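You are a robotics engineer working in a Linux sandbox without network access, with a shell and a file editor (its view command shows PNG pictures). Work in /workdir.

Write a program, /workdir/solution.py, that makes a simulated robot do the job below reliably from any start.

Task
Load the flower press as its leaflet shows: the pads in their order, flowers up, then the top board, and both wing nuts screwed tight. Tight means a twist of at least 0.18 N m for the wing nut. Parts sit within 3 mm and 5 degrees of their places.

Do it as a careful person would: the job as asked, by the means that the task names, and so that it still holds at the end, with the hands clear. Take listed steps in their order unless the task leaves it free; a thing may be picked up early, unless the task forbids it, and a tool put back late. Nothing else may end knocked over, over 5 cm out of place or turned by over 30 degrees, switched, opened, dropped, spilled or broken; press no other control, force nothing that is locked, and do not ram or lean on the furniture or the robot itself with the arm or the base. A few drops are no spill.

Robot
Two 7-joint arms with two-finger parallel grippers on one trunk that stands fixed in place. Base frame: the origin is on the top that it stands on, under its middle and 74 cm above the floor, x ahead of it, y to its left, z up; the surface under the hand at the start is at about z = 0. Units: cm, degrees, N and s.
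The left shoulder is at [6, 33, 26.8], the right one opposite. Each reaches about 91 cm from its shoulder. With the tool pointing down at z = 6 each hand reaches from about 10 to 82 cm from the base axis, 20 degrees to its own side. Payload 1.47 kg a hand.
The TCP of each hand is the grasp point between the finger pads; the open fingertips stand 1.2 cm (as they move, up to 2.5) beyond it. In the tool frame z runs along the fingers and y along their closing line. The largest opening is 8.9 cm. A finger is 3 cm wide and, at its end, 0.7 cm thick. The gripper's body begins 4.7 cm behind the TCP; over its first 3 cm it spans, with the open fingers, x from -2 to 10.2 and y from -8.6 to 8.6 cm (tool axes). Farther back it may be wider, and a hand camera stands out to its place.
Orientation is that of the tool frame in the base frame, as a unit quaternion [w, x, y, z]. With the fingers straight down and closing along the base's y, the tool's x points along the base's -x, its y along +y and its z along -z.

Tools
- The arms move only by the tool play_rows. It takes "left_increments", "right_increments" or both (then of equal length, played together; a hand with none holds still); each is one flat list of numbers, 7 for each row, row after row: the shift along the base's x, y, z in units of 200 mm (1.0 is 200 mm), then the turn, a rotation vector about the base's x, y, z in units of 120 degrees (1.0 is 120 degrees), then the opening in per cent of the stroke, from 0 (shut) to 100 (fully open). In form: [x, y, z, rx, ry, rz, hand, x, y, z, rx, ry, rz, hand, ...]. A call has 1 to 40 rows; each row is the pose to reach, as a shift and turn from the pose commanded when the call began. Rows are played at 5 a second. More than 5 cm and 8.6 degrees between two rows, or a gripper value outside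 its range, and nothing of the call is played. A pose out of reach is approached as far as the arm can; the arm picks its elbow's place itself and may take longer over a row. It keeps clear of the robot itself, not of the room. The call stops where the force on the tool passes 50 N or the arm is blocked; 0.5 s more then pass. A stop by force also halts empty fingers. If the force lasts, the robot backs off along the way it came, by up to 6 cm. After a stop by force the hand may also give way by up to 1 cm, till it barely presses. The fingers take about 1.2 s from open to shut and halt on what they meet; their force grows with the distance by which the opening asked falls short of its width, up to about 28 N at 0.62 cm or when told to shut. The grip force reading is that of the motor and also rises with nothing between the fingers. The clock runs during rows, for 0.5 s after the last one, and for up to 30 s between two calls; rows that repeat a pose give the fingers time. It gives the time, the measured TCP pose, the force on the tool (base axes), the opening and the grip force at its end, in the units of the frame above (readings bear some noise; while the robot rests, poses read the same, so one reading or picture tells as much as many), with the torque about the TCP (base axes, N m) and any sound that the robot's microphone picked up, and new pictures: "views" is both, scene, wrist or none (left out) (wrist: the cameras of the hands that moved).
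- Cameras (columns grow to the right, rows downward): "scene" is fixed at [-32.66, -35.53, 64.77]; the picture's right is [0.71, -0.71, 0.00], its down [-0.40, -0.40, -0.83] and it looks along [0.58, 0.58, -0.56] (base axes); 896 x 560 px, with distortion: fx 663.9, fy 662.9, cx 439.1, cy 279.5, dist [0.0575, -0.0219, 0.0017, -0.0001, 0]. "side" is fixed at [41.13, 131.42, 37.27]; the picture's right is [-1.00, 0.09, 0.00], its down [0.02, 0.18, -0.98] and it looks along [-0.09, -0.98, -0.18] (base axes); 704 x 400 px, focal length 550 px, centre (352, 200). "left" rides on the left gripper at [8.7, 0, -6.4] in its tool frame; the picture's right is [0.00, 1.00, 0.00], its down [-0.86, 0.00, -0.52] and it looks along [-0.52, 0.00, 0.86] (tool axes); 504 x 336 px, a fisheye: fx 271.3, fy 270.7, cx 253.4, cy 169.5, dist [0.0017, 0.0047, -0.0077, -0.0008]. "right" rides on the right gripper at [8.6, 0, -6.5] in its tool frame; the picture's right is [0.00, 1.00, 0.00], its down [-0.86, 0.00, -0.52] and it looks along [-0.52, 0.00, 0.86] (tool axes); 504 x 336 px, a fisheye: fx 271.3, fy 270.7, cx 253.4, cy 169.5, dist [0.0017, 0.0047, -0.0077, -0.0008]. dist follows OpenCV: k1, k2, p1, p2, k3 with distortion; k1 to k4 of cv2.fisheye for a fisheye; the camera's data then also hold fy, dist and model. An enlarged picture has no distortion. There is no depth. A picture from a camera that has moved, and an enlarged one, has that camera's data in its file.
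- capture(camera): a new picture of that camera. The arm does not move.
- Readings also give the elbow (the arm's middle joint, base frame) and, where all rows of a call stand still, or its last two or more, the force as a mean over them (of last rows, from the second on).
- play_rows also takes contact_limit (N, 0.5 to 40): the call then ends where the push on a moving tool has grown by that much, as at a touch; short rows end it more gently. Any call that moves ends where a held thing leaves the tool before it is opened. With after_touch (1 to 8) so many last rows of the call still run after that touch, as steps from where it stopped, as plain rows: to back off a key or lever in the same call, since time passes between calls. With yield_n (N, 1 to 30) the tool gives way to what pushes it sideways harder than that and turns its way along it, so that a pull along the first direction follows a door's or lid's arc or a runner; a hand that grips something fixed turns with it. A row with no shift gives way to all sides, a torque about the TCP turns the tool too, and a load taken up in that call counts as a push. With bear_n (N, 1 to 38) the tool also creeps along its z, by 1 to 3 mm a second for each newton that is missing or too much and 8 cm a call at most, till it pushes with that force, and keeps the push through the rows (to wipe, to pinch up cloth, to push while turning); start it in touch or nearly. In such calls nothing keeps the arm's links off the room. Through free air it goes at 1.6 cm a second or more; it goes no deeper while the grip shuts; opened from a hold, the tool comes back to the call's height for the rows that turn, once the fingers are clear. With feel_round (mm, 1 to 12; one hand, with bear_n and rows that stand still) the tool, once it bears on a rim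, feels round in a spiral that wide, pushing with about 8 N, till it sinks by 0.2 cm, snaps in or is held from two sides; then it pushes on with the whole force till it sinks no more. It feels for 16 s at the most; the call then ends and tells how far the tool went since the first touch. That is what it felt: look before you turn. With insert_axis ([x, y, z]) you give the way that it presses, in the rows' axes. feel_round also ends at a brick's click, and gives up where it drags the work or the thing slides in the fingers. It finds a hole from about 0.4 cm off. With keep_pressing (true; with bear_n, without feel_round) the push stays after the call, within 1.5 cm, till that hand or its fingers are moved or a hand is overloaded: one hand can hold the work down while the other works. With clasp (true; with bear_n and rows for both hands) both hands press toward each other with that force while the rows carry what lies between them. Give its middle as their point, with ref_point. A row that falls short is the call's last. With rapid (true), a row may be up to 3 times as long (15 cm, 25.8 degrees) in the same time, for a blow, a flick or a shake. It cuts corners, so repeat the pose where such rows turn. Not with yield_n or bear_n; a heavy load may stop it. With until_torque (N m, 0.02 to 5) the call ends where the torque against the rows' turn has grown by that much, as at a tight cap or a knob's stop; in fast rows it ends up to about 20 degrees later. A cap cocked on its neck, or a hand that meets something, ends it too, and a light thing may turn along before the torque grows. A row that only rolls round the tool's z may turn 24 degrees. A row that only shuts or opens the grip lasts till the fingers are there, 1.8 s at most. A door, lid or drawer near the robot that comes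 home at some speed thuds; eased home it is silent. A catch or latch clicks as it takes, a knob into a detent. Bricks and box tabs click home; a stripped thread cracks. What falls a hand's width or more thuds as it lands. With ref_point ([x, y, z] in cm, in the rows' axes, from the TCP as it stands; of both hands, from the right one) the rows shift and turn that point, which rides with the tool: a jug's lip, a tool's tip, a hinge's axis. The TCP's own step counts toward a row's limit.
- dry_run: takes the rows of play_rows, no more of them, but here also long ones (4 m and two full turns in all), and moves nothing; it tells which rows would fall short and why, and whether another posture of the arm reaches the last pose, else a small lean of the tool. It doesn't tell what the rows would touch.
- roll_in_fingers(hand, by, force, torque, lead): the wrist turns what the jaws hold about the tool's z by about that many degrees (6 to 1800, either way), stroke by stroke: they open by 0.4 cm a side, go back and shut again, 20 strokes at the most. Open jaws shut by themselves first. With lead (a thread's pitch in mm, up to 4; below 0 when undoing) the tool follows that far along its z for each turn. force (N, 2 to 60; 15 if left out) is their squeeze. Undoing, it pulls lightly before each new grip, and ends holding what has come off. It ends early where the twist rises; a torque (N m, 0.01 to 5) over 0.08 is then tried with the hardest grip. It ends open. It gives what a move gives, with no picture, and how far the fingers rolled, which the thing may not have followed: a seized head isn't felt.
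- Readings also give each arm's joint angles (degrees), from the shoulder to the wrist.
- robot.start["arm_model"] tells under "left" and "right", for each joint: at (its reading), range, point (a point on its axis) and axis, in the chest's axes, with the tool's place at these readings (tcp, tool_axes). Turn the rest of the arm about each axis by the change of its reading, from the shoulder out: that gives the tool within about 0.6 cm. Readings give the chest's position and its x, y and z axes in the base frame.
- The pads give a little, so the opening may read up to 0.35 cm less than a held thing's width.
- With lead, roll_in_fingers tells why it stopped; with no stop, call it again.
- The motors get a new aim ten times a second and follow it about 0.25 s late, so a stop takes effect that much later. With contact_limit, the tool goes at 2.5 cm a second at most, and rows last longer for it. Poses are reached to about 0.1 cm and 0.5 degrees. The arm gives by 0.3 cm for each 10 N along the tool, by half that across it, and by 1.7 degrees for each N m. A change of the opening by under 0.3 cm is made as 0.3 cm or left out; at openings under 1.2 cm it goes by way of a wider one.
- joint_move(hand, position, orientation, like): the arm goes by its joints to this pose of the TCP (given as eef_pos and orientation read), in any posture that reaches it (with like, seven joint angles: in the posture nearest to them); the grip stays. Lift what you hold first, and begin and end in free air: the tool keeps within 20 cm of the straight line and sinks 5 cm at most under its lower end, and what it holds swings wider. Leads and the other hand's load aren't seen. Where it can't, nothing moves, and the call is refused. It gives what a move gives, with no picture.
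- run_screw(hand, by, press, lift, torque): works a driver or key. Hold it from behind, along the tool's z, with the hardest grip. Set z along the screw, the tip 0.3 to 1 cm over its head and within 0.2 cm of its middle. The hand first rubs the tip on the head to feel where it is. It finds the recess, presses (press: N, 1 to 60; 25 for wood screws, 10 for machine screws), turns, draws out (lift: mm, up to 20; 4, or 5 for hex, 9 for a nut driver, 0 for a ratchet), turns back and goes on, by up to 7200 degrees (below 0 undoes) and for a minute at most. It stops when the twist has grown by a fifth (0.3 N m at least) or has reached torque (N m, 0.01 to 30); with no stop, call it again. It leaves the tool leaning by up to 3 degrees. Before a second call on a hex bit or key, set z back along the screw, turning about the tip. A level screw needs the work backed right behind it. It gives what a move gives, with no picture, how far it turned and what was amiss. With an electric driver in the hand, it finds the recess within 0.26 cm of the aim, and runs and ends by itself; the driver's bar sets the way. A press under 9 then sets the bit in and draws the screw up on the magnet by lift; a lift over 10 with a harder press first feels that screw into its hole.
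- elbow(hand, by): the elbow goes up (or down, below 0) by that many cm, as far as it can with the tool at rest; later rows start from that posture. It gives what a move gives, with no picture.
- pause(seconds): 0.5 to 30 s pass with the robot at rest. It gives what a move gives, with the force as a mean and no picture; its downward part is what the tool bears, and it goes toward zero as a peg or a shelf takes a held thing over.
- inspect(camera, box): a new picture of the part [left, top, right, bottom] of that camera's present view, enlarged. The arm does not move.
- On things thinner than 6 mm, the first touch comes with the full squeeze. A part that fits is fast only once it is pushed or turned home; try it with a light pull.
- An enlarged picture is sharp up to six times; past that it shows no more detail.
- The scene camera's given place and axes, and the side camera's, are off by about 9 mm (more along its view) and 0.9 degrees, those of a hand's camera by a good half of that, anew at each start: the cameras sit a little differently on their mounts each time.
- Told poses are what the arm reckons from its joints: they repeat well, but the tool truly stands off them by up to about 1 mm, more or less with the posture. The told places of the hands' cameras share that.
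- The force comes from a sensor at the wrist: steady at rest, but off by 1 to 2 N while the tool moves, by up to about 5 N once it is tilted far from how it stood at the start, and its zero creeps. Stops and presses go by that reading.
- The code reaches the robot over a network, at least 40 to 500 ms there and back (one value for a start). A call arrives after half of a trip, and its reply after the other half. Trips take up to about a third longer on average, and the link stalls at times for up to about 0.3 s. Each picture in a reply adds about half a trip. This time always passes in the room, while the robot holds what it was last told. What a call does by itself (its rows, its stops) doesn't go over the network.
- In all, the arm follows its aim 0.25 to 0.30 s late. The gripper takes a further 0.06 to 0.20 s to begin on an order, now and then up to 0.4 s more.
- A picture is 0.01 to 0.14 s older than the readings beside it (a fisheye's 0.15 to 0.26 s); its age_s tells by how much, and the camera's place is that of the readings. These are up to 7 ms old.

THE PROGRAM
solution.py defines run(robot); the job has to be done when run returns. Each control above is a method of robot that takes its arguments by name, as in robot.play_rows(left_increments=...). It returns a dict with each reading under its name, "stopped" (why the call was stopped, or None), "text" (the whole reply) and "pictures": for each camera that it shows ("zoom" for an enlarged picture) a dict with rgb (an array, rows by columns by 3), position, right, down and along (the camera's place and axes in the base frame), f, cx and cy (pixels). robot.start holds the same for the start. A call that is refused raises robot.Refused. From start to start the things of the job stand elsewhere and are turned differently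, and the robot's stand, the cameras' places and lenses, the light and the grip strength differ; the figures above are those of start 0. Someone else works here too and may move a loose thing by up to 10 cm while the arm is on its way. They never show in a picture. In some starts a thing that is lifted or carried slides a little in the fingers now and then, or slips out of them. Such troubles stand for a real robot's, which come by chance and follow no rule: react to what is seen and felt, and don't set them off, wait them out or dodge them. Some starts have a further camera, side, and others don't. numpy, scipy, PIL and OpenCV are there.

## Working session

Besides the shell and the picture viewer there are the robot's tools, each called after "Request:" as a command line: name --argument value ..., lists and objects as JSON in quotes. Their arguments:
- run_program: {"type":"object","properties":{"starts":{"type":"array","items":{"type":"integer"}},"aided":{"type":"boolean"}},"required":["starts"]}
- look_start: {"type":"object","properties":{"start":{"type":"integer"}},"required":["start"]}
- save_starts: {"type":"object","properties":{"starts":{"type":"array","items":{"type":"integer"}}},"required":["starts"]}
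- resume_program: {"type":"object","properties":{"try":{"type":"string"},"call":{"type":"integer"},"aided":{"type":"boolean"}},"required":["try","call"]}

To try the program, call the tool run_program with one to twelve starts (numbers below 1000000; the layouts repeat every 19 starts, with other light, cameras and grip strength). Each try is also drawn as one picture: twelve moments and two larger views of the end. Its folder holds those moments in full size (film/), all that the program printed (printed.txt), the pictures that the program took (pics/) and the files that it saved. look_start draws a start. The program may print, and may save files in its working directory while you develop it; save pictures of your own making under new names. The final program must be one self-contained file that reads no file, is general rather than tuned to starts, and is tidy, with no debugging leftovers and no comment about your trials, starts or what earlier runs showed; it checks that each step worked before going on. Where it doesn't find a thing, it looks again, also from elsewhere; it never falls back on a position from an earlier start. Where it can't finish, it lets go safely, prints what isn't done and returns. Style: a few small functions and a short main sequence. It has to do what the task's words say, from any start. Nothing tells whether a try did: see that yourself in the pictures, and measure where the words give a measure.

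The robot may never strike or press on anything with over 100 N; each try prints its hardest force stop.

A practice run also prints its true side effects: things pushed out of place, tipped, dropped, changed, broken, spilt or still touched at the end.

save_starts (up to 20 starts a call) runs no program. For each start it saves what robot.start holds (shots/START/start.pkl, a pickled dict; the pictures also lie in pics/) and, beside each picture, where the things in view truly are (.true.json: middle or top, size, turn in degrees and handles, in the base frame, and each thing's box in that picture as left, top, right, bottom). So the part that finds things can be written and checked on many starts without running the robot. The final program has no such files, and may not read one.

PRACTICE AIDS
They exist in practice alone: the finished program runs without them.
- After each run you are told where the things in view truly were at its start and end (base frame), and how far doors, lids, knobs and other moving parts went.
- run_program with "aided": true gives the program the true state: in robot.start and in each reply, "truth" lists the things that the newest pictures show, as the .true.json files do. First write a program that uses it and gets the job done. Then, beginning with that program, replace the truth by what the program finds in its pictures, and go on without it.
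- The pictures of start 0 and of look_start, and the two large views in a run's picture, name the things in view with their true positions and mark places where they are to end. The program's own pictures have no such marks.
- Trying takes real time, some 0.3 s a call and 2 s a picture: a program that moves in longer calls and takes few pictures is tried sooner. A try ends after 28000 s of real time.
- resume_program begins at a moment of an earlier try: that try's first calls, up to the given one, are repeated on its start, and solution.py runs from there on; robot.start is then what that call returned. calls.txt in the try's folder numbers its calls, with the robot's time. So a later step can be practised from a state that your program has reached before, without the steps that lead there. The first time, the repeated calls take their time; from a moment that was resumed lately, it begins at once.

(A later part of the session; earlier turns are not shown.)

View /workdir/runs/002_start0/pics/001_zoom.png

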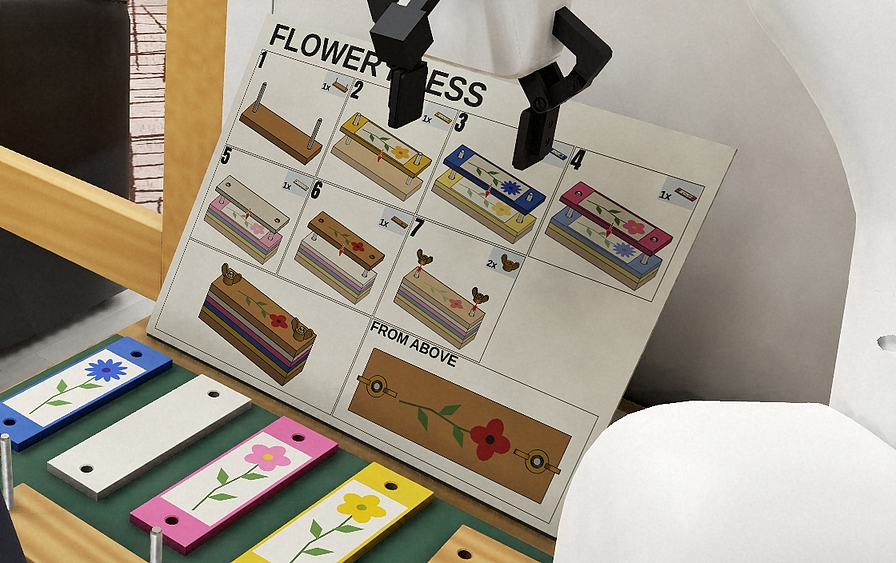

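View /workdir/runs/002_start0/pics/002_zoom.png

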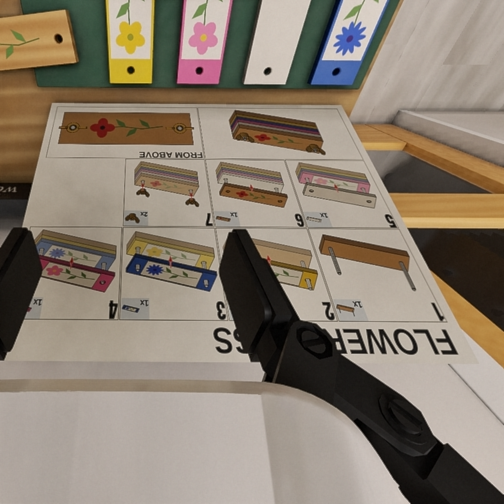

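View /workdir/runs/002_start0/pics/003_zoom.png

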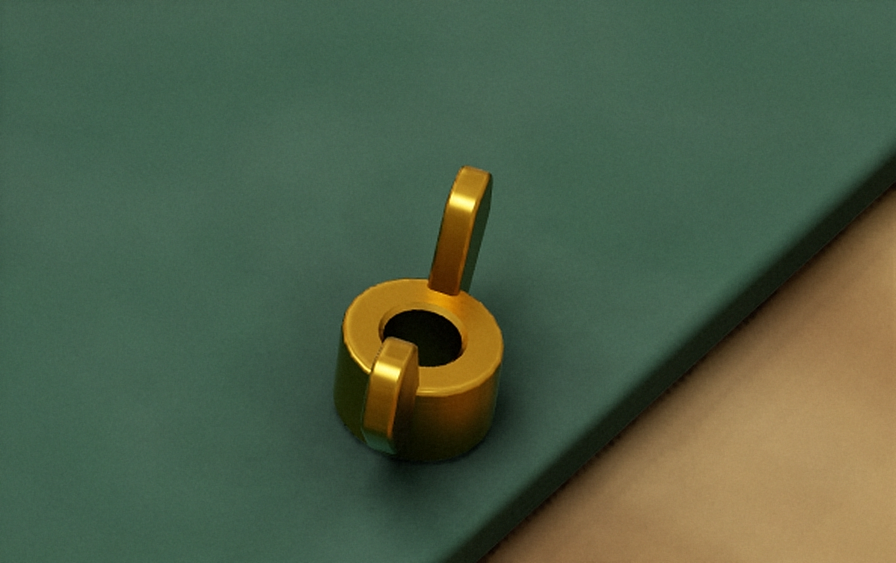

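View /workdir/runs/002_start0/pics/005_zoom.png

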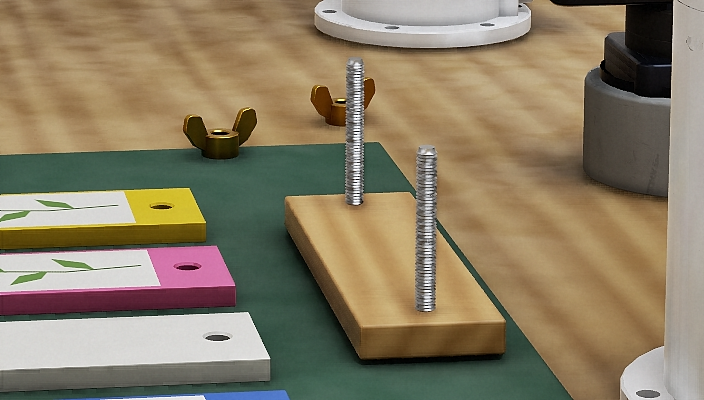

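View /workdir/runs/002_start0/pics/006_right.png

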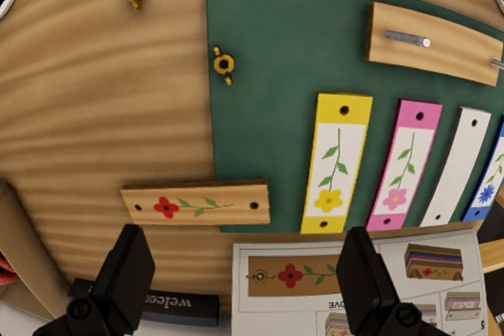

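View /workdir/runs/002_start0/film.png

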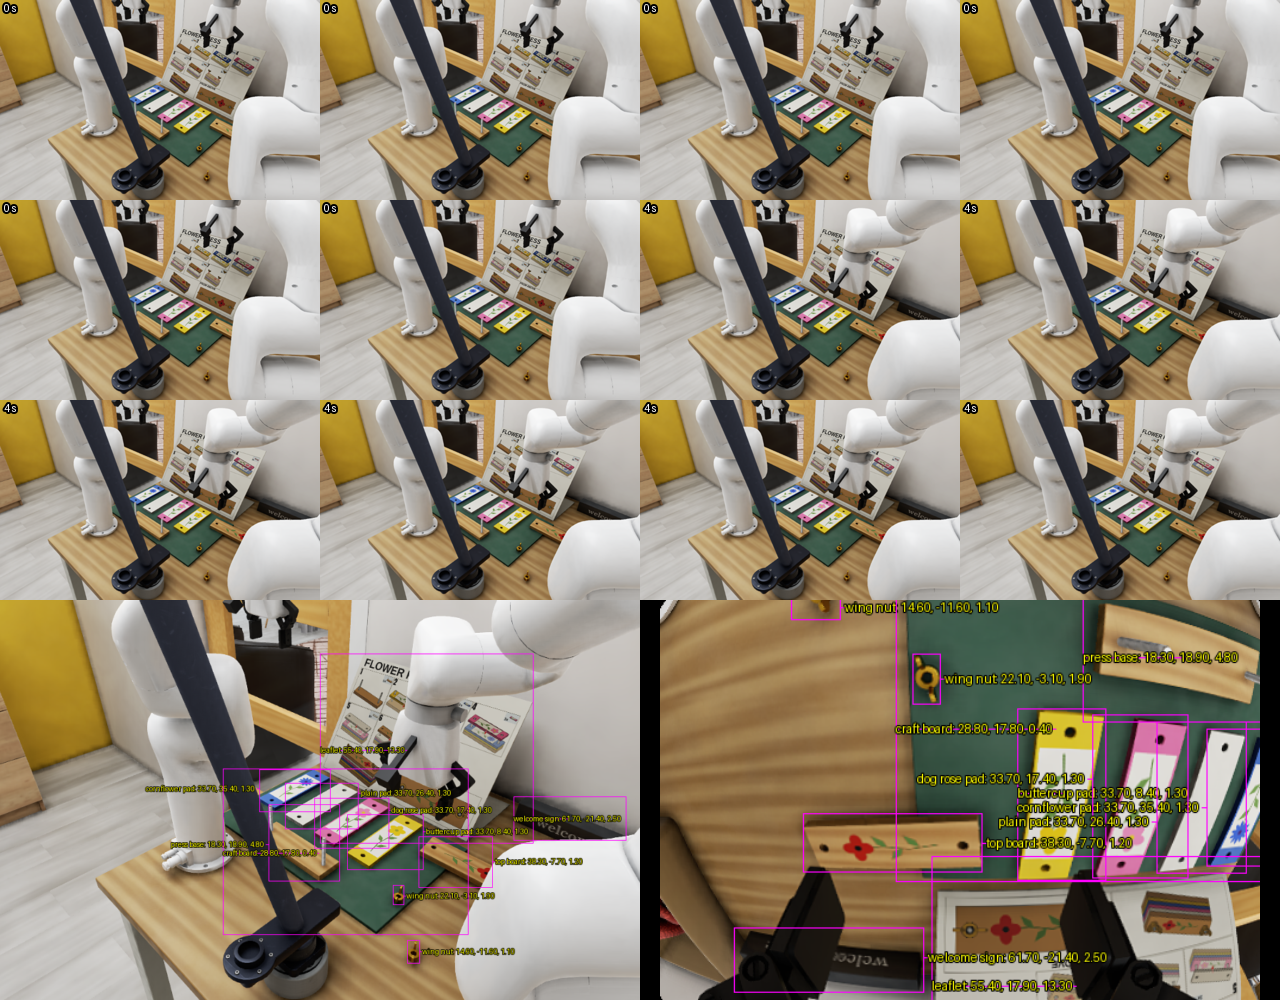

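```bash
cd /workdir; mkdir -p dev; cat > dev/xlib.py <<'E'
import numpy as np, pickle, time, cv2
from scipy.spatial.transform import Rotation as Rot
SH={'left':np.array([6.,33.]),'right':np.array([6.,-33.])}
def down(yaw):
    c,s=np.cos(np.radians(yaw)),np.sin(np.radians(yaw))
    return np.array([[c,s,0],[s,-c,0],[0,0,-1.]])
def rot(axis,deg): 
    axis=np.array(axis,float); return Rot.from_rotvec(axis/np.linalg.norm(axis)*np.radians(deg)).as_matrix()
def wrap(a): return (a+180)%360-180
def yaw_of(R):
    y=R[:,1]; return np.degrees(np.arctan2(y[0],-y[1]))
class X:
    def __init__(s,robot):
        s.robot=robot; s.r=dict(robot.start); s.grip={h:min(100,s.r[h+'_finger_gap']/8.88*100) if s.r[h+'_finger_force']<5 else 0 for h in SH}; s.log=[]; s.t0=time.time()
    def call(s,name,**k):
        r=getattr(s.robot,name)(**k); s.r.update({a:b for a,b in r.items()}); return r
    def pose(s,h):
        q=s.r[h+'_orientation']; return np.array(s.r[h+'_eef_pos']),Rot.from_quat(q[1:]+q[:1]).as_matrix()
    def say(s,h,tag=''):
        p,R=s.pose(h); r=s.r
        print(tag,'t',r['clock'],'p',p,'yaw %.1f'%yaw_of(R),'z',R[:,2].round(3),'F',r[h+'_wrist_force'],'M',r[h+'_moment'],'gap',r[h+'_finger_gap'],r[h+'_finger_force'],'J',r[h+'_joint angles'],'stop',r['stopped'])
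        ex=[l for l in r['text'].split('\n') if not l.startswith(('left_','right_','clock','chest')) and 'joints allow' not in l]
        if ex: print('    ',ex)
    def move(s,h,p=None,R=None,grip=None,step=4.5,ang=8.0,hold=0,spin=None,**k):
        p0,R0=s.pose(h)
        p=p0 if p is None else np.array(p,float); R=R0 if R is None else R
        if grip is not None: s.grip[h]=grip
        dy=wrap(yaw_of(R)-yaw_of(R0))
        az=lambda q:np.degrees(np.arctan2(*(q[:2]-SH[h])[::-1]))
        rel=s.r[h+'_joint angles'][6]*(1 if h=='left' else -1)-wrap(az(p)-az(p0))
        dy=min((dy-360,dy,dy+360),key=lambda d:abs(rel+d)+.05*abs(d)) if spin is None else spin
        rest=Rot.from_matrix(rot([0,0,1],-dy)@R@R0.T).as_rotvec()
        n=int(max(1,np.ceil(np.linalg.norm(p-p0)/step),np.ceil((abs(dy)+np.degrees(np.linalg.norm(rest)))/ang)))
        poses=[(p0+(p-p0)*i/n,rot([0,0,1],dy*i/n)@Rot.from_rotvec(rest*i/n).as_matrix()@R0) for i in range(1,n+1)]
        poses+=[poses[-1]]*hold
        pb,Rb=p0,R0
        ch=20 if abs(dy)>170 else 40
        for i in range(0,len(poses),ch):
            rows=[]
            for q,Q in poses[i:i+ch]:
                rows+=[*((q-pb)/20),*(np.degrees(Rot.from_matrix(Q@Rb.T).as_rotvec())/120),s.grip[h]]
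            r=s.call('play_rows',**{h+'_increments':[float(v) for v in rows]},**k)
            pb,Rb=q,Q
            if r['stopped']: break
        return r
    def by(s,h,d,**k): return s.move(h,s.pose(h)[0]+np.array(d,float),spin=0,**k)
    def gripto(s,h,cm): return s.move(h,grip=min(100,cm/8.88*100),spin=0,hold=2)
    def pic(s,cam,box=None,tag=''):
        r=s.robot.capture(camera=cam) if box is None else s.robot.inspect(camera=cam,box=[int(v) for v in box])
        p=r['pictures'][cam if box is None else 'zoom']
        s.log.append(dict(tag=tag,cam=cam,pic=p,read={k:v for k,v in s.r.items() if k not in('pictures','arm_model')},truth=r.get('truth')))
        cv2.imwrite(f'x_{len(s.log)-1:02d}_{tag}.png',p['rgb'][...,::-1])
        return p
    def zoom(s,cam,P,half,tag=''):
        c=s.robot.start['pictures'].get(cam) if cam in('scene','side') else None
        if c is None:
            p,R=s.pose(cam); a=np.radians(31.17)
            c=dict(position=p+R@[8.6,0,-6.5],right=R[:,1],down=R@[-np.cos(a),0,-np.sin(a)],along=R@[-np.sin(a),0,np.cos(a)],f=271.3,cx=253.4,cy=169.5,model='fisheye')
        d=np.array(P)-c['position']; x,y,z=d@c['right'],d@c['down'],d@c['along']
        r=np.hypot(x,y)+1e-9; k=(np.arctan2(r,z)/r if c.get('model')=='fisheye' else 1/z)*c['f']
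        u,v=c['cx']+x*k,c['cy']+y*k; w=half/np.linalg.norm(d)*c['f']
        return s.pic(cam,[u-w,v-w,u+w,v+w],tag)
    def save(s): pickle.dump(s.log,open('log.pkl','wb'))
    def thing(s,name,i=0): return [t for t in s.r['truth'] if t['name']==name][i]
E
cat > dev/e1.py <<'E'
def run(robot):
    x=X(robot); L='left'
    try:
        x.move('right',[30,-35,30],down(90)); x.say('right')
        x.move(L,[30,25,25],down(-90)); x.say(L)
        x.move(L,[30,-1,10],down(-90)); x.say(L)
        for g in (8.88,7.5,6.5,5.6,4,3,1.8,0.8,0):
            x.move(L,[31,0,4.2],down(-90),grip=g/8.88*100,hold=3)
            x.move(L,[31,0,1.2],down(-90),step=.15,contact_limit=2); x.say(L,'touch %s'%g)
            x.by(L,[0,0,1.5])
        x.move(L,[31,0,15],down(-90),grip=100,hold=3)
        for i,(yaw,z) in enumerate([(-90,20),(0,20),(90,20),(150,20),(0,12),(0,28)]):
            R=down(yaw); p=np.array([31,13,z])-R[:,0]*(8.6-(z+5)*.5)
            x.move(L,p,R,hold=2); x.say(L); x.pic(L,tag='cal')
        x.move(L,[33.7,8.4,9],down(0),grip=82,hold=2); x.pic(L,tag='pre')
        x.zoom(L,[40.9,8.4,1.7],1.5,'hole'); x.zoom(L,[26.5,8.4,1.7],1.5,'hole2')
        x.move(L,[33.7,8.4,4],down(0)); x.move(L,[33.7,8.4,1.5],down(0),step=.2,contact_limit=2); x.say(L)
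        x.by(L,[0,0,.55]); x.gripto(L,0); x.say(L,'grip')
        x.by(L,[0,0,12]); x.say(L,'lifted'); x.pic(L,tag='held'); print(x.thing('buttercup pad'))
        x.move(L,[26,18.9,15],down(-90),hold=2); x.pic(L,tag='beside');x.say(L)
        x.move(L,[18.3,18.9,13],down(-90),hold=2); x.pic(L,tag='over');x.say(L); print(x.thing('buttercup pad'))
    finally: x.save()
E
cat dev/xlib.py dev/e1.py > solution.py
```

```text
(no output)
```

Request:
run_program --starts '[0]' --aided true

```text
start 0: the program ran to its end; ended at 97 s after 58 calls; force stops 0; side effects: fp buttercup is still touched; picture: runs/003_start0/film.png
truly, at the start (base frame, cm): press base middle [18.3, 18.9, 4.8], turned -90.0 degrees; buttercup pad middle [33.7, 8.4, 1.3], turned 0.0 degrees; cornflower pad middle [33.7, 35.4, 1.3], turned 0.0 degrees; dog rose pad middle [33.7, 17.4, 1.3], turned 0.0 degrees; plain pad middle [33.7, 26.4, 1.3], turned 0.0 degrees; top board middle [38.3, -7.7, 1.2], turned -84.0 degrees; wing nut middle [14.6, -11.6, 1.1], turned -155.0 degrees; wing nut middle [22.1, -3.1, 1.9], turned 19.0 degrees; leaflet middle [55.4, 17.9, 13.3], turned -90.0 degrees; craft board middle [28.8, 17.8, 0.4], turned -90.0 degrees; welcome sign middle [61.7, -21.4, 2.5], turned -90.0 degrees
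truly, at the end (base frame, cm): press base middle [18.3, 18.9, 4.8], turned -90.0 degrees; buttercup pad middle [18.4, 18.9, 11.1], turned -90.0 degrees; cornflower pad middle [33.7, 35.4, 1.3], turned 0.0 degrees; dog rose pad middle [33.7, 17.4, 1.3], turned 0.0 degrees; plain pad middle [33.7, 26.4, 1.3], turned 0.0 degrees; top board middle [38.3, -7.7, 1.2], turned -84.0 degrees; wing nut middle [14.6, -11.6, 1.1], turned -155.0 degrees; wing nut middle [22.1, -3.1, 1.9], turned 19.0 degrees; craft board middle [28.8, 17.8, 0.4], turned -90.0 degrees; leaflet middle [55.4, 17.9, 13.3], turned -90.0 degrees; ironing basket middle [51.7, -51.1, 4.5], turned 0.0 degrees; welcome sign middle [61.7, -21.4, 2.5], turned -90.0 degrees
31.01  9.13 19.93] yaw -90.1 z [ 0.003  0.003 -1.   ] F [0.1, 0.1, -0.5] M [-0.01, 0.02, -0.01] gap 8.88 0.1 J [38.3, -22.4, 5.1, 143.8, 2.0, 58.5, -48.0] stop None
 t 64.8 p [34.9  12.95 20.1 ] yaw 0.1 z [ 0.004  0.006 -1.   ] F [0.2, 0.1, -0.1] M [-0.01, 0.02, -0.01] gap 8.88 0.0 J [19.8, -21.9, 14.2, 142.6, 5.7, 58.8, 30.1] stop None
 t 68.6 p [31.03 16.9  19.94] yaw 89.9 z [ 0.008 -0.    -1.   ] F [0.2, 0.3, 0.2] M [-0.05, 0.03, 0.0] gap 8.88 0.1 J [5.2, -37.0, 25.2, 151.6, 16.4, 63.2, 108.3] stop None
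 t 71.7 p [27.63 14.92 20.03] yaw 150.0 z [ 0.004 -0.001 -1.   ] F [0.4, 0.3, -0.2] M [-0.04, 0.06, 0.0] gap 8.88 0.1 J [-4.3, -47.7, 38.4, 152.5, 29.1, 70.6, 163.4] stop None
 t 77.0 p [30.86 13.06 11.92] yaw 0.1 z [-0.002  0.004 -1.   ] F [-0.2, 0.2, 0.1] M [-0.02, -0.03, 0.0] gap 8.88 0.0 J [21.1, -20.4, 18.4, 155.9, 9.0, 44.1, 32.0] stop None
 t 79.3 p [38.91 13.03 28.09] yaw 0.1 z [ 0.004  0.    -1.   ] F [0.3, 0.2, 0.0] M [-0.02, 0.05, 0.0] gap 8.88 0.0 J [16.4, -18.6, 13.0, 126.6, 4.3, 71.4, 27.5] stop None
 t 86.5 p [33.75  8.39  2.59] yaw 0.1 z [-0.     0.004 -1.   ] F [0.3, 0.6, 0.4] M [-0.07, 0.02, 0.0] gap 7.29 0.0 J [19.8, 6.8, 20.9, 149.4, -6.1, 24.5, 46.3] stop stopped in row 9 (left hand): the force on the tool changed by as much as was asked; the commanded pose now lies on the row's line, as far along as the tool got
     ["stopped in row 9 (left hand): the force on the tool changed by as much as was asked; the commanded pose now lies on the row's line, as far along as the tool got"]
grip t 89.4 p [33.73  8.37  3.14] yaw 0.1 z [-0.     0.004 -1.   ] F [0.3, 0.0, -0.1] M [0.0, 0.03, 0.0] gap 5.59 27.5 J [19.7, 5.7, 21.2, 149.4, -5.0, 25.5, 45.5] stop None
lifted t 90.7 p [33.65  8.37 15.14] yaw 0.1 z [-0.     0.004 -1.   ] F [0.0, 0.2, -0.4] M [-0.02, -0.01, 0.0] gap 5.59 27.5 J [20.1, -13.8, 21.3, 143.9, 6.4, 49.3, 36.8] stop None
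{'name': 'buttercup pad', 'centre': [33.6, 8.3, 13.3], 'size': [18.0, 5.6, 0.9], 'yaw': 0.0, 'tilt': 0, 'foot_top_z': [12.8, 13.7]}
 t 94.6 p [26.   18.87 14.99] yaw -90.2 z [-0.006  0.003 -1.   ] F [0.0, -0.2, -0.1] M [0.03, 0.0, 0.0] gap 5.59 27.3 J [35.9, -42.3, -0.8, 165.5, -0.6, 57.2, -54.5] stop None
 t 96.5 p [18.39 18.96 12.99] yaw -90.1 z [-0.    -0.003 -1.   ] F [0.1, 0.2, -0.5] M [-0.03, 0.03, 0.0] gap 5.59 27.4 J [43.7, -61.3, 5.8, 176.8, 5.8, 64.4, -46.1] stop None
{'name': 'buttercup pad', 'centre': [18.4, 18.9, 11.1], 'size': [18.0, 5.6, 0.9], 'yaw': -90.0, 'tilt': 0, 'foot_top_z': [10.6, 11.6]}
```

```bash
cd /workdir; d=$(ls -d runs/* | tail -1); echo $d; cat $d/printed.txt; ls $d
```

```text
runs/003_start0
 t 3.9 p [ 30.07 -34.92  29.98] yaw 90.2 z [ 0.001  0.001 -1.   ] F [0.2, 0.0, 0.1] M [0.0, 0.02, 0.01] gap 8.88 0.0 J [12.3, -49.4, -11.1, 143.5, -8.4, 85.3, -84.5] stop None
 t 12.1 p [29.93 24.98 24.95] yaw -90.3 z [ 0.004  0.001 -1.   ] F [0.0, 0.0, 0.1] M [0.0, 0.0, 0.0] gap 8.88 0.1 J [32.8, -47.1, -10.9, 150.8, -8.4, 75.8, -63.0] stop None
 t 14.3 p [30.05 -1.02  9.99] yaw -89.8 z [-0.006  0.003 -1.   ] F [0.0, -0.2, 0.3] M [0.03, -0.01, 0.0] gap 8.88 0.0 J [45.8, 1.9, 8.9, 138.0, -0.3, 40.5, -35.0] stop None
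touch 8.88 t 18.6 p [3.106e+01 2.000e-02 3.180e+00] yaw -89.8 z [ 0.001 -0.004 -1.   ] F [-0.5, 0.0, 0.9] M [0.03, -0.03, 0.01] gap 8.88 0.1 J [44.7, 11.3, 7.8, 140.9, -3.2, 27.7, -34.7] stop stopped in row 9 (left hand): the force on the tool changed by as much as was asked; the commanded pose now lies on the row's line, as far along as the tool got
     ["stopped in row 9 (left hand): the force on the tool changed by as much as was asked; the commanded pose now lies on the row's line, as far along as the tool got"]
touch 7.5 t 22.8 p [31.04 -0.07  3.73] yaw -89.8 z [ 0.001 -0.004 -1.   ] F [-0.5, 0.1, 1.6] M [0.03, -0.02, 0.02] gap 7.47 0.1 J [44.5, 10.6, 8.1, 140.7, -3.0, 28.6, -34.7] stop stopped in row 5 (left hand): the force on the tool changed by as much as was asked; the commanded pose now lies on the row's line, as far along as the tool got
     ["stopped in row 5 (left hand): the force on the tool changed by as much as was asked; the commanded pose now lies on the row's line, as far along as the tool got"]
touch 6.5 t 26.7 p [3.107e+01 1.000e-02 4.000e+00] yaw -89.8 z [ 0.004  0.007 -1.   ] F [0.0, 0.2, 0.7] M [0.0, 0.0, 0.0] gap 6.47 0.2 J [44.4, 10.3, 8.2, 140.4, -3.7, 29.7, -34.1] stop stopped in row 4 (left hand): the force on the tool changed by as much as was asked; the commanded pose now lies on the row's line, as far along as the tool got
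     ["stopped in row 4 (left hand): the force on the tool changed by as much as was asked; the commanded pose now lies on the row's line, as far along as the tool got"]
touch 5.6 t 31.4 p [31.    0.05  3.38] yaw -89.8 z [ 0.004 -0.004 -1.   ] F [-0.5, 0.3, 0.5] M [-0.01, -0.06, 0.01] gap 5.59 0.0 J [44.0, 10.9, 8.5, 141.1, -3.3, 27.8, -34.6] stop stopped in row 8 (left hand): the force on the tool changed by as much as was asked; the commanded pose now lies on the row's line, as far along as the tool got
     ["stopped in row 8 (left hand): the force on the tool changed by as much as was asked; the commanded pose now lies on the row's line, as far along as the tool got"]
touch 4 t 36.5 p [ 3.101e+01 -3.000e-02  3.220e+00] yaw -90.3 z [-0.003  0.    -1.   ] F [-0.3, 0.3, 0.3] M [0.0, 0.0, 0.01] gap 4.0 0.1 J [43.7, 11.6, 8.7, 140.5, -3.3, 28.3, -35.1] stop stopped in row 9 (left hand): the force on the tool changed by as much as was asked; the commanded pose now lies on the row's line, as far along as the tool got
     ["stopped in row 9 (left hand): the force on the tool changed by as much as was asked; the commanded pose now lies on the row's line, as far along as the tool got"]
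touch 3 t 41.5 p [31.03 -0.06  3.29] yaw -89.8 z [-0.003 -0.    -1.   ] F [0.0, 0.5, 0.4] M [-0.06, 0.04, 0.0] gap 3.0 0.1 J [43.5, 11.4, 8.9, 140.5, -3.4, 28.4, -34.6] stop stopped in row 9 (left hand): the force on the tool changed by as much as was asked; the commanded pose now lies on the row's line, as far along as the tool got
     ["stopped in row 9 (left hand): the force on the tool changed by as much as was asked; the commanded pose now lies on the row's line, as far along as the tool got"]
touch 1.8 t 46.3 p [31.06 -0.09  3.34] yaw -89.8 z [ 0.001  0.004 -1.   ] F [0.1, 0.5, 0.4] M [-0.02, 0.05, -0.01] gap 1.81 0.1 J [43.6, 11.5, 9.0, 140.3, -4.3, 28.6, -33.6] stop stopped in row 8 (left hand): the force on the tool changed by as much as was asked; the commanded pose now lies on the row's line, as far along as the tool got
     ["stopped in row 8 (left hand): the force on the tool changed by as much as was asked; the commanded pose now lies on the row's line, as far along as the tool got"]
touch 0.8 t 51.2 p [31.01 -0.04  3.32] yaw -90.3 z [ 0.003 -0.006 -1.   ] F [-0.7, -0.1, -0.1] M [0.02, -0.09, 0.0] gap 0.81 0.0 J [43.1, 11.2, 9.4, 140.9, -3.7, 27.7, -34.8] stop stopped in row 8 (left hand): the force on the tool changed by as much as was asked; the commanded pose now lies on the row's line, as far along as the tool got
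     ["stopped in row 8 (left hand): the force on the tool changed by as much as was asked; the commanded pose now lies on the row's line, as far along as the tool got"]
touch 0 t 56.3 p [ 3.10e+01 -3.00e-02  3.23e+00] yaw -89.7 z [-0.001 -0.001 -1.   ] F [-0.2, 0.5, 0.5] M [-0.04, 0.02, 0.01] gap 0.0 23.3 J [42.9, 11.5, 9.5, 140.6, -3.7, 28.1, -34.3] stop stopped in row 9 (left hand): the force on the tool changed by as much as was asked; the commanded pose now lies on the row's line, as far along as the tool got
     ["stopped in row 9 (left hand): the force on the tool changed by as much as was asked; the commanded pose now lies on the row's line, as far along as the tool got"]
 t 60.9 p [31.01  9.13 19.93] yaw -90.1 z [ 0.003  0.003 -1.   ] F [0.1, 0.1, -0.5] M [-0.01, 0.02, -0.01] gap 8.88 0.1 J [38.3, -22.4, 5.1, 143.8, 2.0, 58.5, -48.0] stop None
 t 64.8 p [34.9  12.95 20.1 ] yaw 0.1 z [ 0.004  0.006 -1.   ] F [0.2, 0.1, -0.1] M [-0.01, 0.02, -0.01] gap 8.88 0.0 J [19.8, -21.9, 14.2, 142.6, 5.7, 58.8, 30.1] stop None
 t 68.6 p [31.03 16.9  19.94] yaw 89.9 z [ 0.008 -0.    -1.   ] F [0.2, 0.3, 0.2] M [-0.05, 0.03, 0.0] gap 8.88 0.1 J [5.2, -37.0, 25.2, 151.6, 16.4, 63.2, 108.3] stop None
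 t 71.7 p [27.63 14.92 20.03] yaw 150.0 z [ 0.004 -0.001 -1.   ] F [0.4, 0.3, -0.2] M [-0.04, 0.06, 0.0] gap 8.88 0.1 J [-4.3, -47.7, 38.4, 152.5, 29.1, 70.6, 163.4] stop None
 t 77.0 p [30.86 13.06 11.92] yaw 0.1 z [-0.002  0.004 -1.   ] F [-0.2, 0.2, 0.1] M [-0.02, -0.03, 0.0] gap 8.88 0.0 J [21.1, -20.4, 18.4, 155.9, 9.0, 44.1, 32.0] stop None
 t 79.3 p [38.91 13.03 28.09] yaw 0.1 z [ 0.004  0.    -1.   ] F [0.3, 0.2, 0.0] M [-0.02, 0.05, 0.0] gap 8.88 0.0 J [16.4, -18.6, 13.0, 126.6, 4.3, 71.4, 27.5] stop None
 t 86.5 p [33.75  8.39  2.59] yaw 0.1 z [-0.     0.004 -1.   ] F [0.3, 0.6, 0.4] M [-0.07, 0.02, 0.0] gap 7.29 0.0 J [19.8, 6.8, 20.9, 149.4, -6.1, 24.5, 46.3] stop stopped in row 9 (left hand): the force on the tool changed by as much as was asked; the commanded pose now lies on the row's line, as far along as the tool got
     ["stopped in row 9 (left hand): the force on the tool changed by as much as was asked; the commanded pose now lies on the row's line, as far along as the tool got"]
grip t 89.4 p [33.73  8.37  3.14] yaw 0.1 z [-0.     0.004 -1.   ] F [0.3, 0.0, -0.1] M [0.0, 0.03, 0.0] gap 5.59 27.5 J [19.7, 5.7, 21.2, 149.4, -5.0, 25.5, 45.5] stop None
lifted t 90.7 p [33.65  8.37 15.14] yaw 0.1 z [-0.     0.004 -1.   ] F [0.0, 0.2, -0.4] M [-0.02, -0.01, 0.0] gap 5.59 27.5 J [20.1, -13.8, 21.3, 143.9, 6.4, 49.3, 36.8] stop None
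{'name': 'buttercup pad', 'centre': [33.6, 8.3, 13.3], 'size': [18.0, 5.6, 0.9], 'yaw': 0.0, 'tilt': 0, 'foot_top_z': [12.8, 13.7]}
 t 94.6 p [26.   18.87 14.99] yaw -90.2 z [-0.006  0.003 -1.   ] F [0.0, -0.2, -0.1] M [0.03, 0.0, 0.0] gap 5.59 27.3 J [35.9, -42.3, -0.8, 165.5, -0.6, 57.2, -54.5] stop None
 t 96.5 p [18.39 18.96 12.99] yaw -90.1 z [-0.    -0.003 -1.   ] F [0.1, 0.2, -0.5] M [-0.03, 0.03, 0.0] gap 5.59 27.4 J [43.7, -61.3, 5.8, 176.8, 5.8, 64.4, -46.1] stop None
{'name': 'buttercup pad', 'centre': [18.4, 18.9, 11.1], 'size': [18.0, 5.6, 0.9], 'yaw': -90.0, 'tilt': 0, 'foot_top_z': [10.6, 11.6]}
calls.txt
film
film.png
log.pkl
pics
printed.txt
solution.py
x_00_cal.png
x_01_cal.png
x_02_cal.png
x_03_cal.png
x_04_cal.png
x_05_cal.png
x_06_pre.png
x_07_hole.png
x_08_hole2.png
x_09_held.png
x_10_beside.png
x_11_over.png
```

```bash
cd /workdir; cat > dev/mont.py <<'E'
import sys,cv2,numpy as np
out=sys.argv[1]; cols=int(sys.argv[2]); fs=sys.argv[3:]
ims=[cv2.imread(f) for f in fs]
h=max(i.shape[0] for i in ims); w=max(i.shape[1] for i in ims)
rows=(len(ims)+cols-1)//cols
M=np.zeros((rows*h,cols*w,3),np.uint8)
for k,(i,f) in enumerate(zip(ims,fs)):
    y,x=k//cols*h,k%cols*w; M[y:y+i.shape[0],x:x+i.shape[1]]=i
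    cv2.putText(M,f.split('/')[-1][:-4],(x+3,y+13),0,.45,(0,255,255),1)
cv2.imwrite(out,M)
E
python3 dev/mont.py v/m.png 3 runs/003_start0/x_0[0-6]*.png runs/003_start0/x_09*.png runs/003_start0/x_1*.png;  python3 dev/mont.py v/m2.png 2 runs/003_start0/x_0[78]*.png
```

```text
(no output)
```

View /workdir/v/m.png

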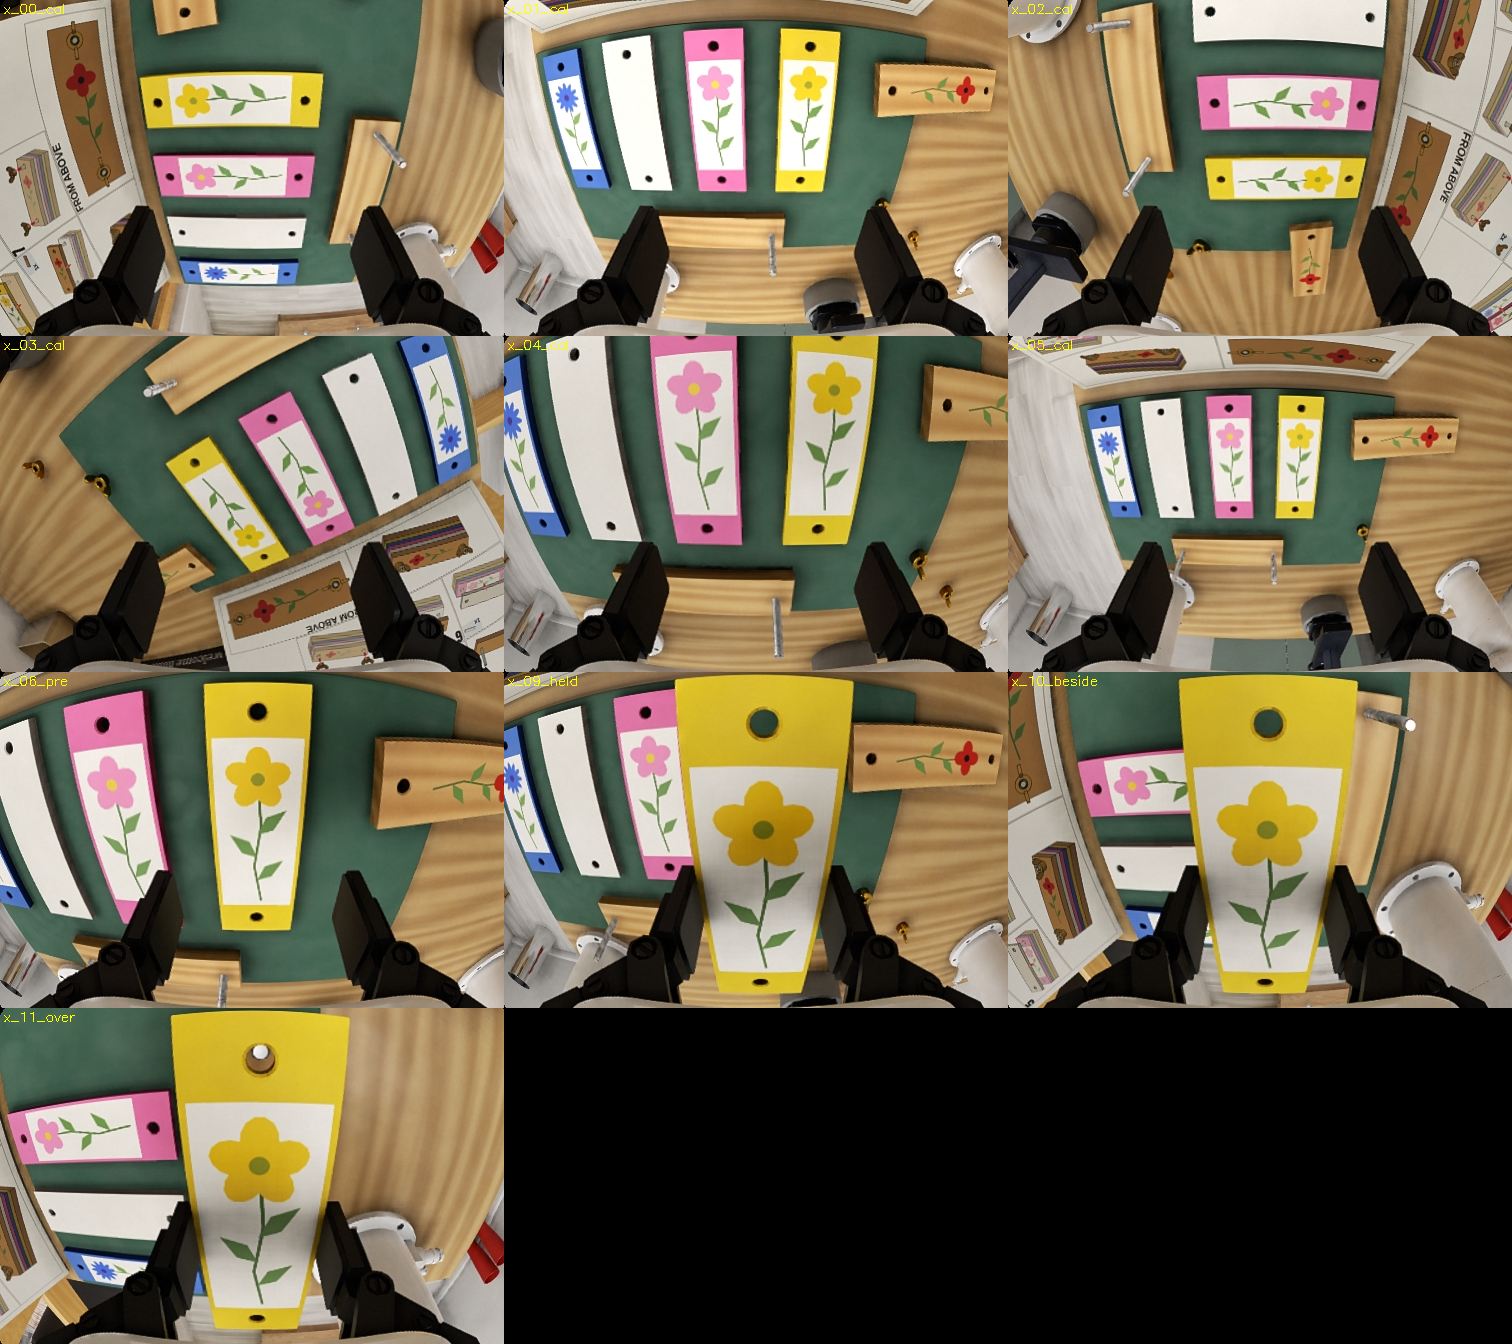

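View /workdir/v/m2.png

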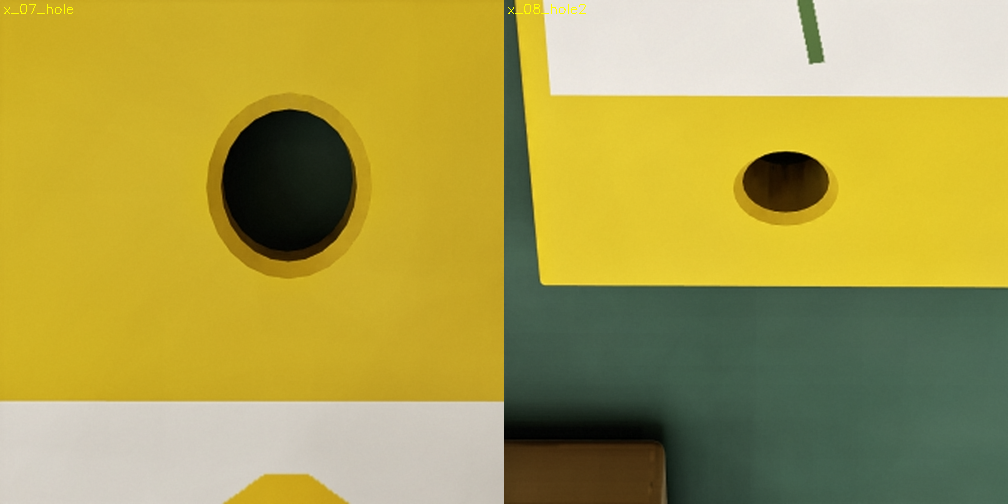

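```bash
cd /workdir; cat > dev/vis.py <<'E'
import numpy as np, cv2, pickle
from scipy.spatial.transform import Rotation as Rot
from scipy.optimize import least_squares
class View:
    def __init__(s,pic,mount=None):
        s.pic=pic; s.rgb=np.asarray(pic['rgb']).astype(np.float32)
        s.R0=Rot.from_matrix(np.array([pic['right'],pic['down'],pic['along']]).T).as_matrix(); s.p0=np.array(pic['position'],float)
        s.mount(np.zeros(6) if mount is None else mount)
    def mount(s,m):
        s.p=s.p0+s.R0@m[:3]; s.R=s.R0@Rot.from_rotvec(np.radians(m[3:])).as_matrix(); return s
    def project(s,P):
        c=(np.asarray(P,float)-s.p)@s.R; pic=s.pic
        r=np.hypot(c[...,0],c[...,1])+1e-12
        if pic.get('model')=='fisheye':
            t=np.arctan2(r,c[...,2]); k=t*np.polyval([*pic['dist'][::-1],1],np.minimum(t,1.2)**2)/r
        else: k=1/np.maximum(c[...,2],1e-3)
        return c[...,:2]*k[...,None]*[pic['f'],pic.get('fy',pic['f'])]+[pic['cx'],pic['cy']]
    def ray(s,uv):
        pic=s.pic; q=(np.asarray(uv,float)-[pic['cx'],pic['cy']])/[pic['f'],pic.get('fy',pic['f'])]
        if pic.get('model')=='fisheye':
            r=np.linalg.norm(q,axis=-1,keepdims=True)+1e-12; t=r
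            for _ in range(5): t=r/np.polyval([*pic['dist'][::-1],1],t*t)
            d=np.concatenate([q/r*np.sin(t),np.cos(t)],-1)
        else:
            d=np.concatenate([q,np.ones(q.shape[:-1]+(1,))],-1); d/=np.linalg.norm(d,axis=-1,keepdims=True)
        return d@s.R.T
    def at(s,uv,z):
        d=s.ray(uv); return s.p+d*((z-s.p[2])/d[...,2:])
    def sample(s,uv,img=None):
        uv=np.asarray(uv,np.float32)
        return cv2.remap(s.rgb if img is None else img,uv[...,0],uv[...,1],cv2.INTER_LINEAR)
def grid(x0,x1,y0,y1,z,res):
    X,Y=np.meshgrid(np.arange(x0,x1,res),np.arange(y0,y1,res),indexing='ij'); return np.dstack([X,Y,np.full(X.shape,z)])
def tracks(views,G):
    orth=[];ok=[]
    for v in views:
        uv=v.project(G); o=v.sample(uv); orth.append(cv2.cvtColor(o,cv2.COLOR_RGB2GRAY))
        ok.append(cv2.erode(((uv[...,0]>3)&(uv[...,0]<500)&(uv[...,1]>3)&(uv[...,1]<np.where((abs(uv[...,0]-253)<70),290,195))).astype(np.uint8),np.ones((21,21))))
    res=G[1,0,0]-G[0,0,0]; out=[]
    for c in cv2.goodFeaturesToTrack(orth[0],150,.03,8,mask=ok[0],blockSize=5)[:,0].astype(int):
        u,w=c; h,m=9,24
        if min(u,w)<m or u>=G.shape[1]-m or w>=G.shape[0]-m: continue
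        t={0:views[0].project(G[w,u])}
        for k in range(1,len(views)):
            if not ok[k][w,u]: continue
            s=cv2.matchTemplate(orth[k][w-m:w+m+1,u-m:u+m+1],orth[0][w-h:w+h+1,u-h:u+h+1],cv2.TM_CCOEFF_NORMED)
            i,j=np.unravel_index(s.argmax(),s.shape)
            if s[i,j]<.85 or min(i,j)==0 or max(i,j)==len(s)-1: continue
            g=np.array([s[i+1,j]-s[i-1,j],s[i,j+1]-s[i,j-1]])/2
            xy=(s[i+1,j+1]+s[i-1,j-1]-s[i+1,j-1]-s[i-1,j+1])/4
            H=np.array([[s[i+1,j]+s[i-1,j]-2*s[i,j],xy],[xy,s[i,j+1]+s[i,j-1]-2*s[i,j]]])
            if np.linalg.eigvalsh(H).max()>-.01: continue
            d=np.array([i,j])-(m-h)-np.linalg.solve(H,g)
            t[k]=views[k].project(G[w,u]+[*(d*res),0])
        if len(t)>=3: out.append(t)
    return out,orth
def calib(views,T,prior=np.array([.3,.3,.3,.5,.5,.5]),m0=np.zeros(6)):
    UV=np.zeros((len(views),len(T),2)); W=np.zeros((len(views),len(T)))
    for i,t in enumerate(T):
        for k,uv in t.items(): UV[k,i]=uv; W[k,i]=1
    def resid(m,W,full=False):
        D=np.array([v.mount(m).ray(uv) for v,uv in zip(views,UV)]); C=np.array([v.p for v in views])
        A=(np.eye(3)-D[...,None]*D[...,None,:])*W[...,None,None]
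        P=np.linalg.solve(A.sum(0)+1e-9*np.eye(3),np.einsum('knij,kj->ni',A,C)[...,None])[...,0]
        e=np.array([v.project(P) for v in views])-UV
        return (e,P) if full else np.r_[(e*np.sqrt(W)[...,None]).ravel()/3,m/prior]
    m=m0; w=W.copy()
    for s in (4,2,1,.7,.5,.5):
        m=least_squares(resid,m,args=(w,)).x
        e,P=resid(m,w,True); w=W/(1+(e**2).sum(-1)/s**2)**2
    return m,P,e,W,w
E
cat > dev/t1.py <<'E'
from vis import *
np.set_printoptions(precision=3,suppress=True)
log=pickle.load(open('../runs/003_start0/log.pkl','rb'))
views=[View(log[i]['pic']) for i in (1,0,2,3,4,5,6)]
G=grid(15,50,-15,45,1.7,.08)
m=np.zeros(6)
for it in range(2):
    T,orth=tracks(views,G)
    m,P,e,W,w=calib(views,T,m0=m)
    for v in views: v.mount(m)
    print(len(T),m,'med err',[np.median(np.linalg.norm(e[k][W[k]>0],axis=1)).round(2) for k in range(len(views))],W.sum(1))
    print('z pct',np.percentile(P[:,2],[10,25,50,75,90]))
    print([ (e[k]*w[k][:,None]).sum(0)/w[k].sum() for k in range(len(views))])
# shift z so pads are at 1.7
dz=1.7-np.median(P[:,2]); m[:3]+=views[0].R0.T@[0,0,dz]; print(m)
pickle.dump(m,open('m0.pkl','wb'))
for i in (7,):
    v=View(log[i]['pic'],m)
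    print(v.at([[207,186],[371,186],[289,93],[289,278]],1.7)); print(v.at([[222,186],[356,186],[289,109],[289,261]],1.6))
    print(v.at([[289,401]],1.7))
v=View(log[8]['pic'],m)
print(v.at([[734-504,189],[838-504,189],[786-504,225],[37,283],[46,95]],1.7))
E
cd dev; python3 t1.py
```

```text
97 [-0.134  0.225  0.134 -0.289 -0.205 -0.279] med err [np.float64(0.15), np.float64(0.1), np.float64(0.1), np.float64(0.24), np.float64(0.26), np.float64(0.11), np.float64(0.26)] [97. 83. 63.  3. 67. 96. 52.]
z pct [0.834 0.888 0.907 0.969 1.063]
[array([-0.037,  0.102]), array([-0.04 ,  0.026]), array([-0.028, -0.031]), array([-0.094,  0.056]), array([-0.078, -0.167]), array([ 0.048, -0.031]), array([0.129, 0.102])]
109 [-0.137  0.247  0.147 -0.269 -0.208 -0.261] med err [np.float64(0.15), np.float64(0.13), np.float64(0.2), np.float64(0.24), np.float64(0.31), np.float64(0.13), np.float64(0.23)] [109.  85.  72.  88.  64. 107.  52.]
z pct [0.819 0.889 0.906 0.916 0.969]
[array([-0.067,  0.09 ]), array([ 0.077, -0.013]), array([-0.024, -0.139]), array([-0.065,  0.179]), array([-0.114, -0.216]), array([ 0.029, -0.025]), array([0.098, 0.074])]
[-0.141  0.655 -0.534 -0.269 -0.208 -0.261]
[[41.214  8.996  1.7  ]
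 [41.217  7.846  1.7  ]
 [41.783  8.428  1.7  ]
 [40.628  8.413  1.7  ]]
[[41.208  8.892  1.6  ]
 [41.21   7.946  1.6  ]
 [41.684  8.425  1.6  ]
 [40.729  8.413  1.6  ]]
[[39.799  8.402  1.7  ]]
[[26.317  8.946  1.7  ]
 [26.326  7.8    1.7  ]
 [25.751  8.368  1.7  ]
 [24.773 11.166  1.7  ]
 [27.719 10.898  1.7  ]]
```

```bash
cd /workdir; python3 - <<'E'
s=open('dev/xlib.py').read()
s=s.replace("s.log=[]; s.t0=time.time()","s.log=[]; s.cmd={h:s.pose(h) for h in SH}; np.set_printoptions(precision=3,suppress=True)")
s=s.replace("        p0,R0=s.pose(h)\n","        p0,R0=s.cmd[h]\n")
s=s.replace("            if r['stopped']: break\n        return r","            s.cmd[h]=(q,Q)\n            if r['stopped']:\n                s.cmd[h]=s.pose(h); break\n        return r")
s=s.replace("s.move(h,s.pose(h)[0]+","s.move(h,s.cmd[h][0]+")
s=s.replace("'stop',r['stopped'])","'STOP' if r['stopped'] else '')")
s=s.replace("if ex: print('    ',ex)","if ex: print('    ',[e[:260] for e in ex])")
s+='''    def fine(s,h,p,R,n=3):
        for i in range(n):
            q,Q=s.pose(h); e=np.array(p)-q; E=R@Q.T; a=np.degrees(Rot.from_matrix(E).as_rotvec())
            print('   fine',e,a)
            if np.abs(e).max()<.03 and np.abs(a).max()<.15: break
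            s.move(h,s.cmd[h][0]+e,E@s.cmd[h][1],spin=wrap(yaw_of(E@s.cmd[h][1])-yaw_of(s.cmd[h][1])))
def tip(gap): return 1.2+np.sqrt(30.25-(gap/2-.87)**2)-4.19
'''
open('dev/xlib.py','w').write(s)
E
cat > dev/e2.py <<'E'
def put(x,L,name,zseat):
    x.move(L,[18.3,18.9,11.7],down(-90)); x.fine(L,[18.3,18.9,11.7],down(-90))
    x.move(L,[18.3,18.9,zseat-.4],down(-90),step=.5,contact_limit=6); x.say(L,'put '+name)
    x.gripto(L,7); x.move(L,[18.3,18.9,14],down(-90)); print(x.thing(name),x.thing('press base'))
def run(robot):
    x=X(robot); L='left'
    try:
        put(x,L,'buttercup pad',4.74); x.pic(L,tag='placed')
        for k,(name,y) in enumerate([('cornflower pad',35.4),('dog rose pad',17.4),('plain pad',26.4)]):
            x.move(L,[33.7,y,14],down(0),grip=82); x.move(L,[33.7,y,3.14],down(0)); x.gripto(L,0); x.say(L,'grip')
            x.by(L,[0,0,11]); x.move(L,[18.3,18.9,14],down(-90))
            put(x,L,name,4.74+.9*(k+1))
        R=rot([1,0,0],4)@down(-84); c=np.array([38.3,-7.7,1.2]); g=c-R[:,2]*(2.16-.4)
        x.move(L,[g[0],g[1],14],R,grip=85); x.move(L,g-R[:,2]*5,R); x.move(L,g,R); x.gripto(L,0); x.say(L,'grip')
        x.by(L,[0,0,11]); x.move(L,[18.3,18.9,14],down(-90)); x.pic(L,tag='board'); print(x.thing('top board'))
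        put(x,L,'top board',4.74+3.6)
        x.move(L,[22.1,-3.1,14],down(19),grip=45); x.move(L,[22.1,-3.1,3.56],down(19)); x.fine(L,[22.1,-3.1,3.56],down(19)); x.gripto(L,0); x.say(L,'nut')
        x.by(L,[0,0,11]); x.pic(L,tag='nut'); print([t for t in x.r['truth'] if t['name']=='wing nut'])
        x.move(L,[18.3,11.4,14],down(19)); x.move(L,[18.3,11.4,12.1],down(19)); x.fine(L,[18.3,11.4,12.1],down(19)); x.pic(L,tag='nutover')
        x.move(L,[18.3,11.4,10.5],down(19),step=.1,contact_limit=4); x.say(L,'nut touch'); print([t for t in x.r['truth'] if t['name']=='wing nut'])
        x.zoom('side',[18.3,11.4,9],4,'side')
    finally: x.save()
E
cat dev/xlib.py dev/e2.py > solution.py
```

```text
(no output)
```

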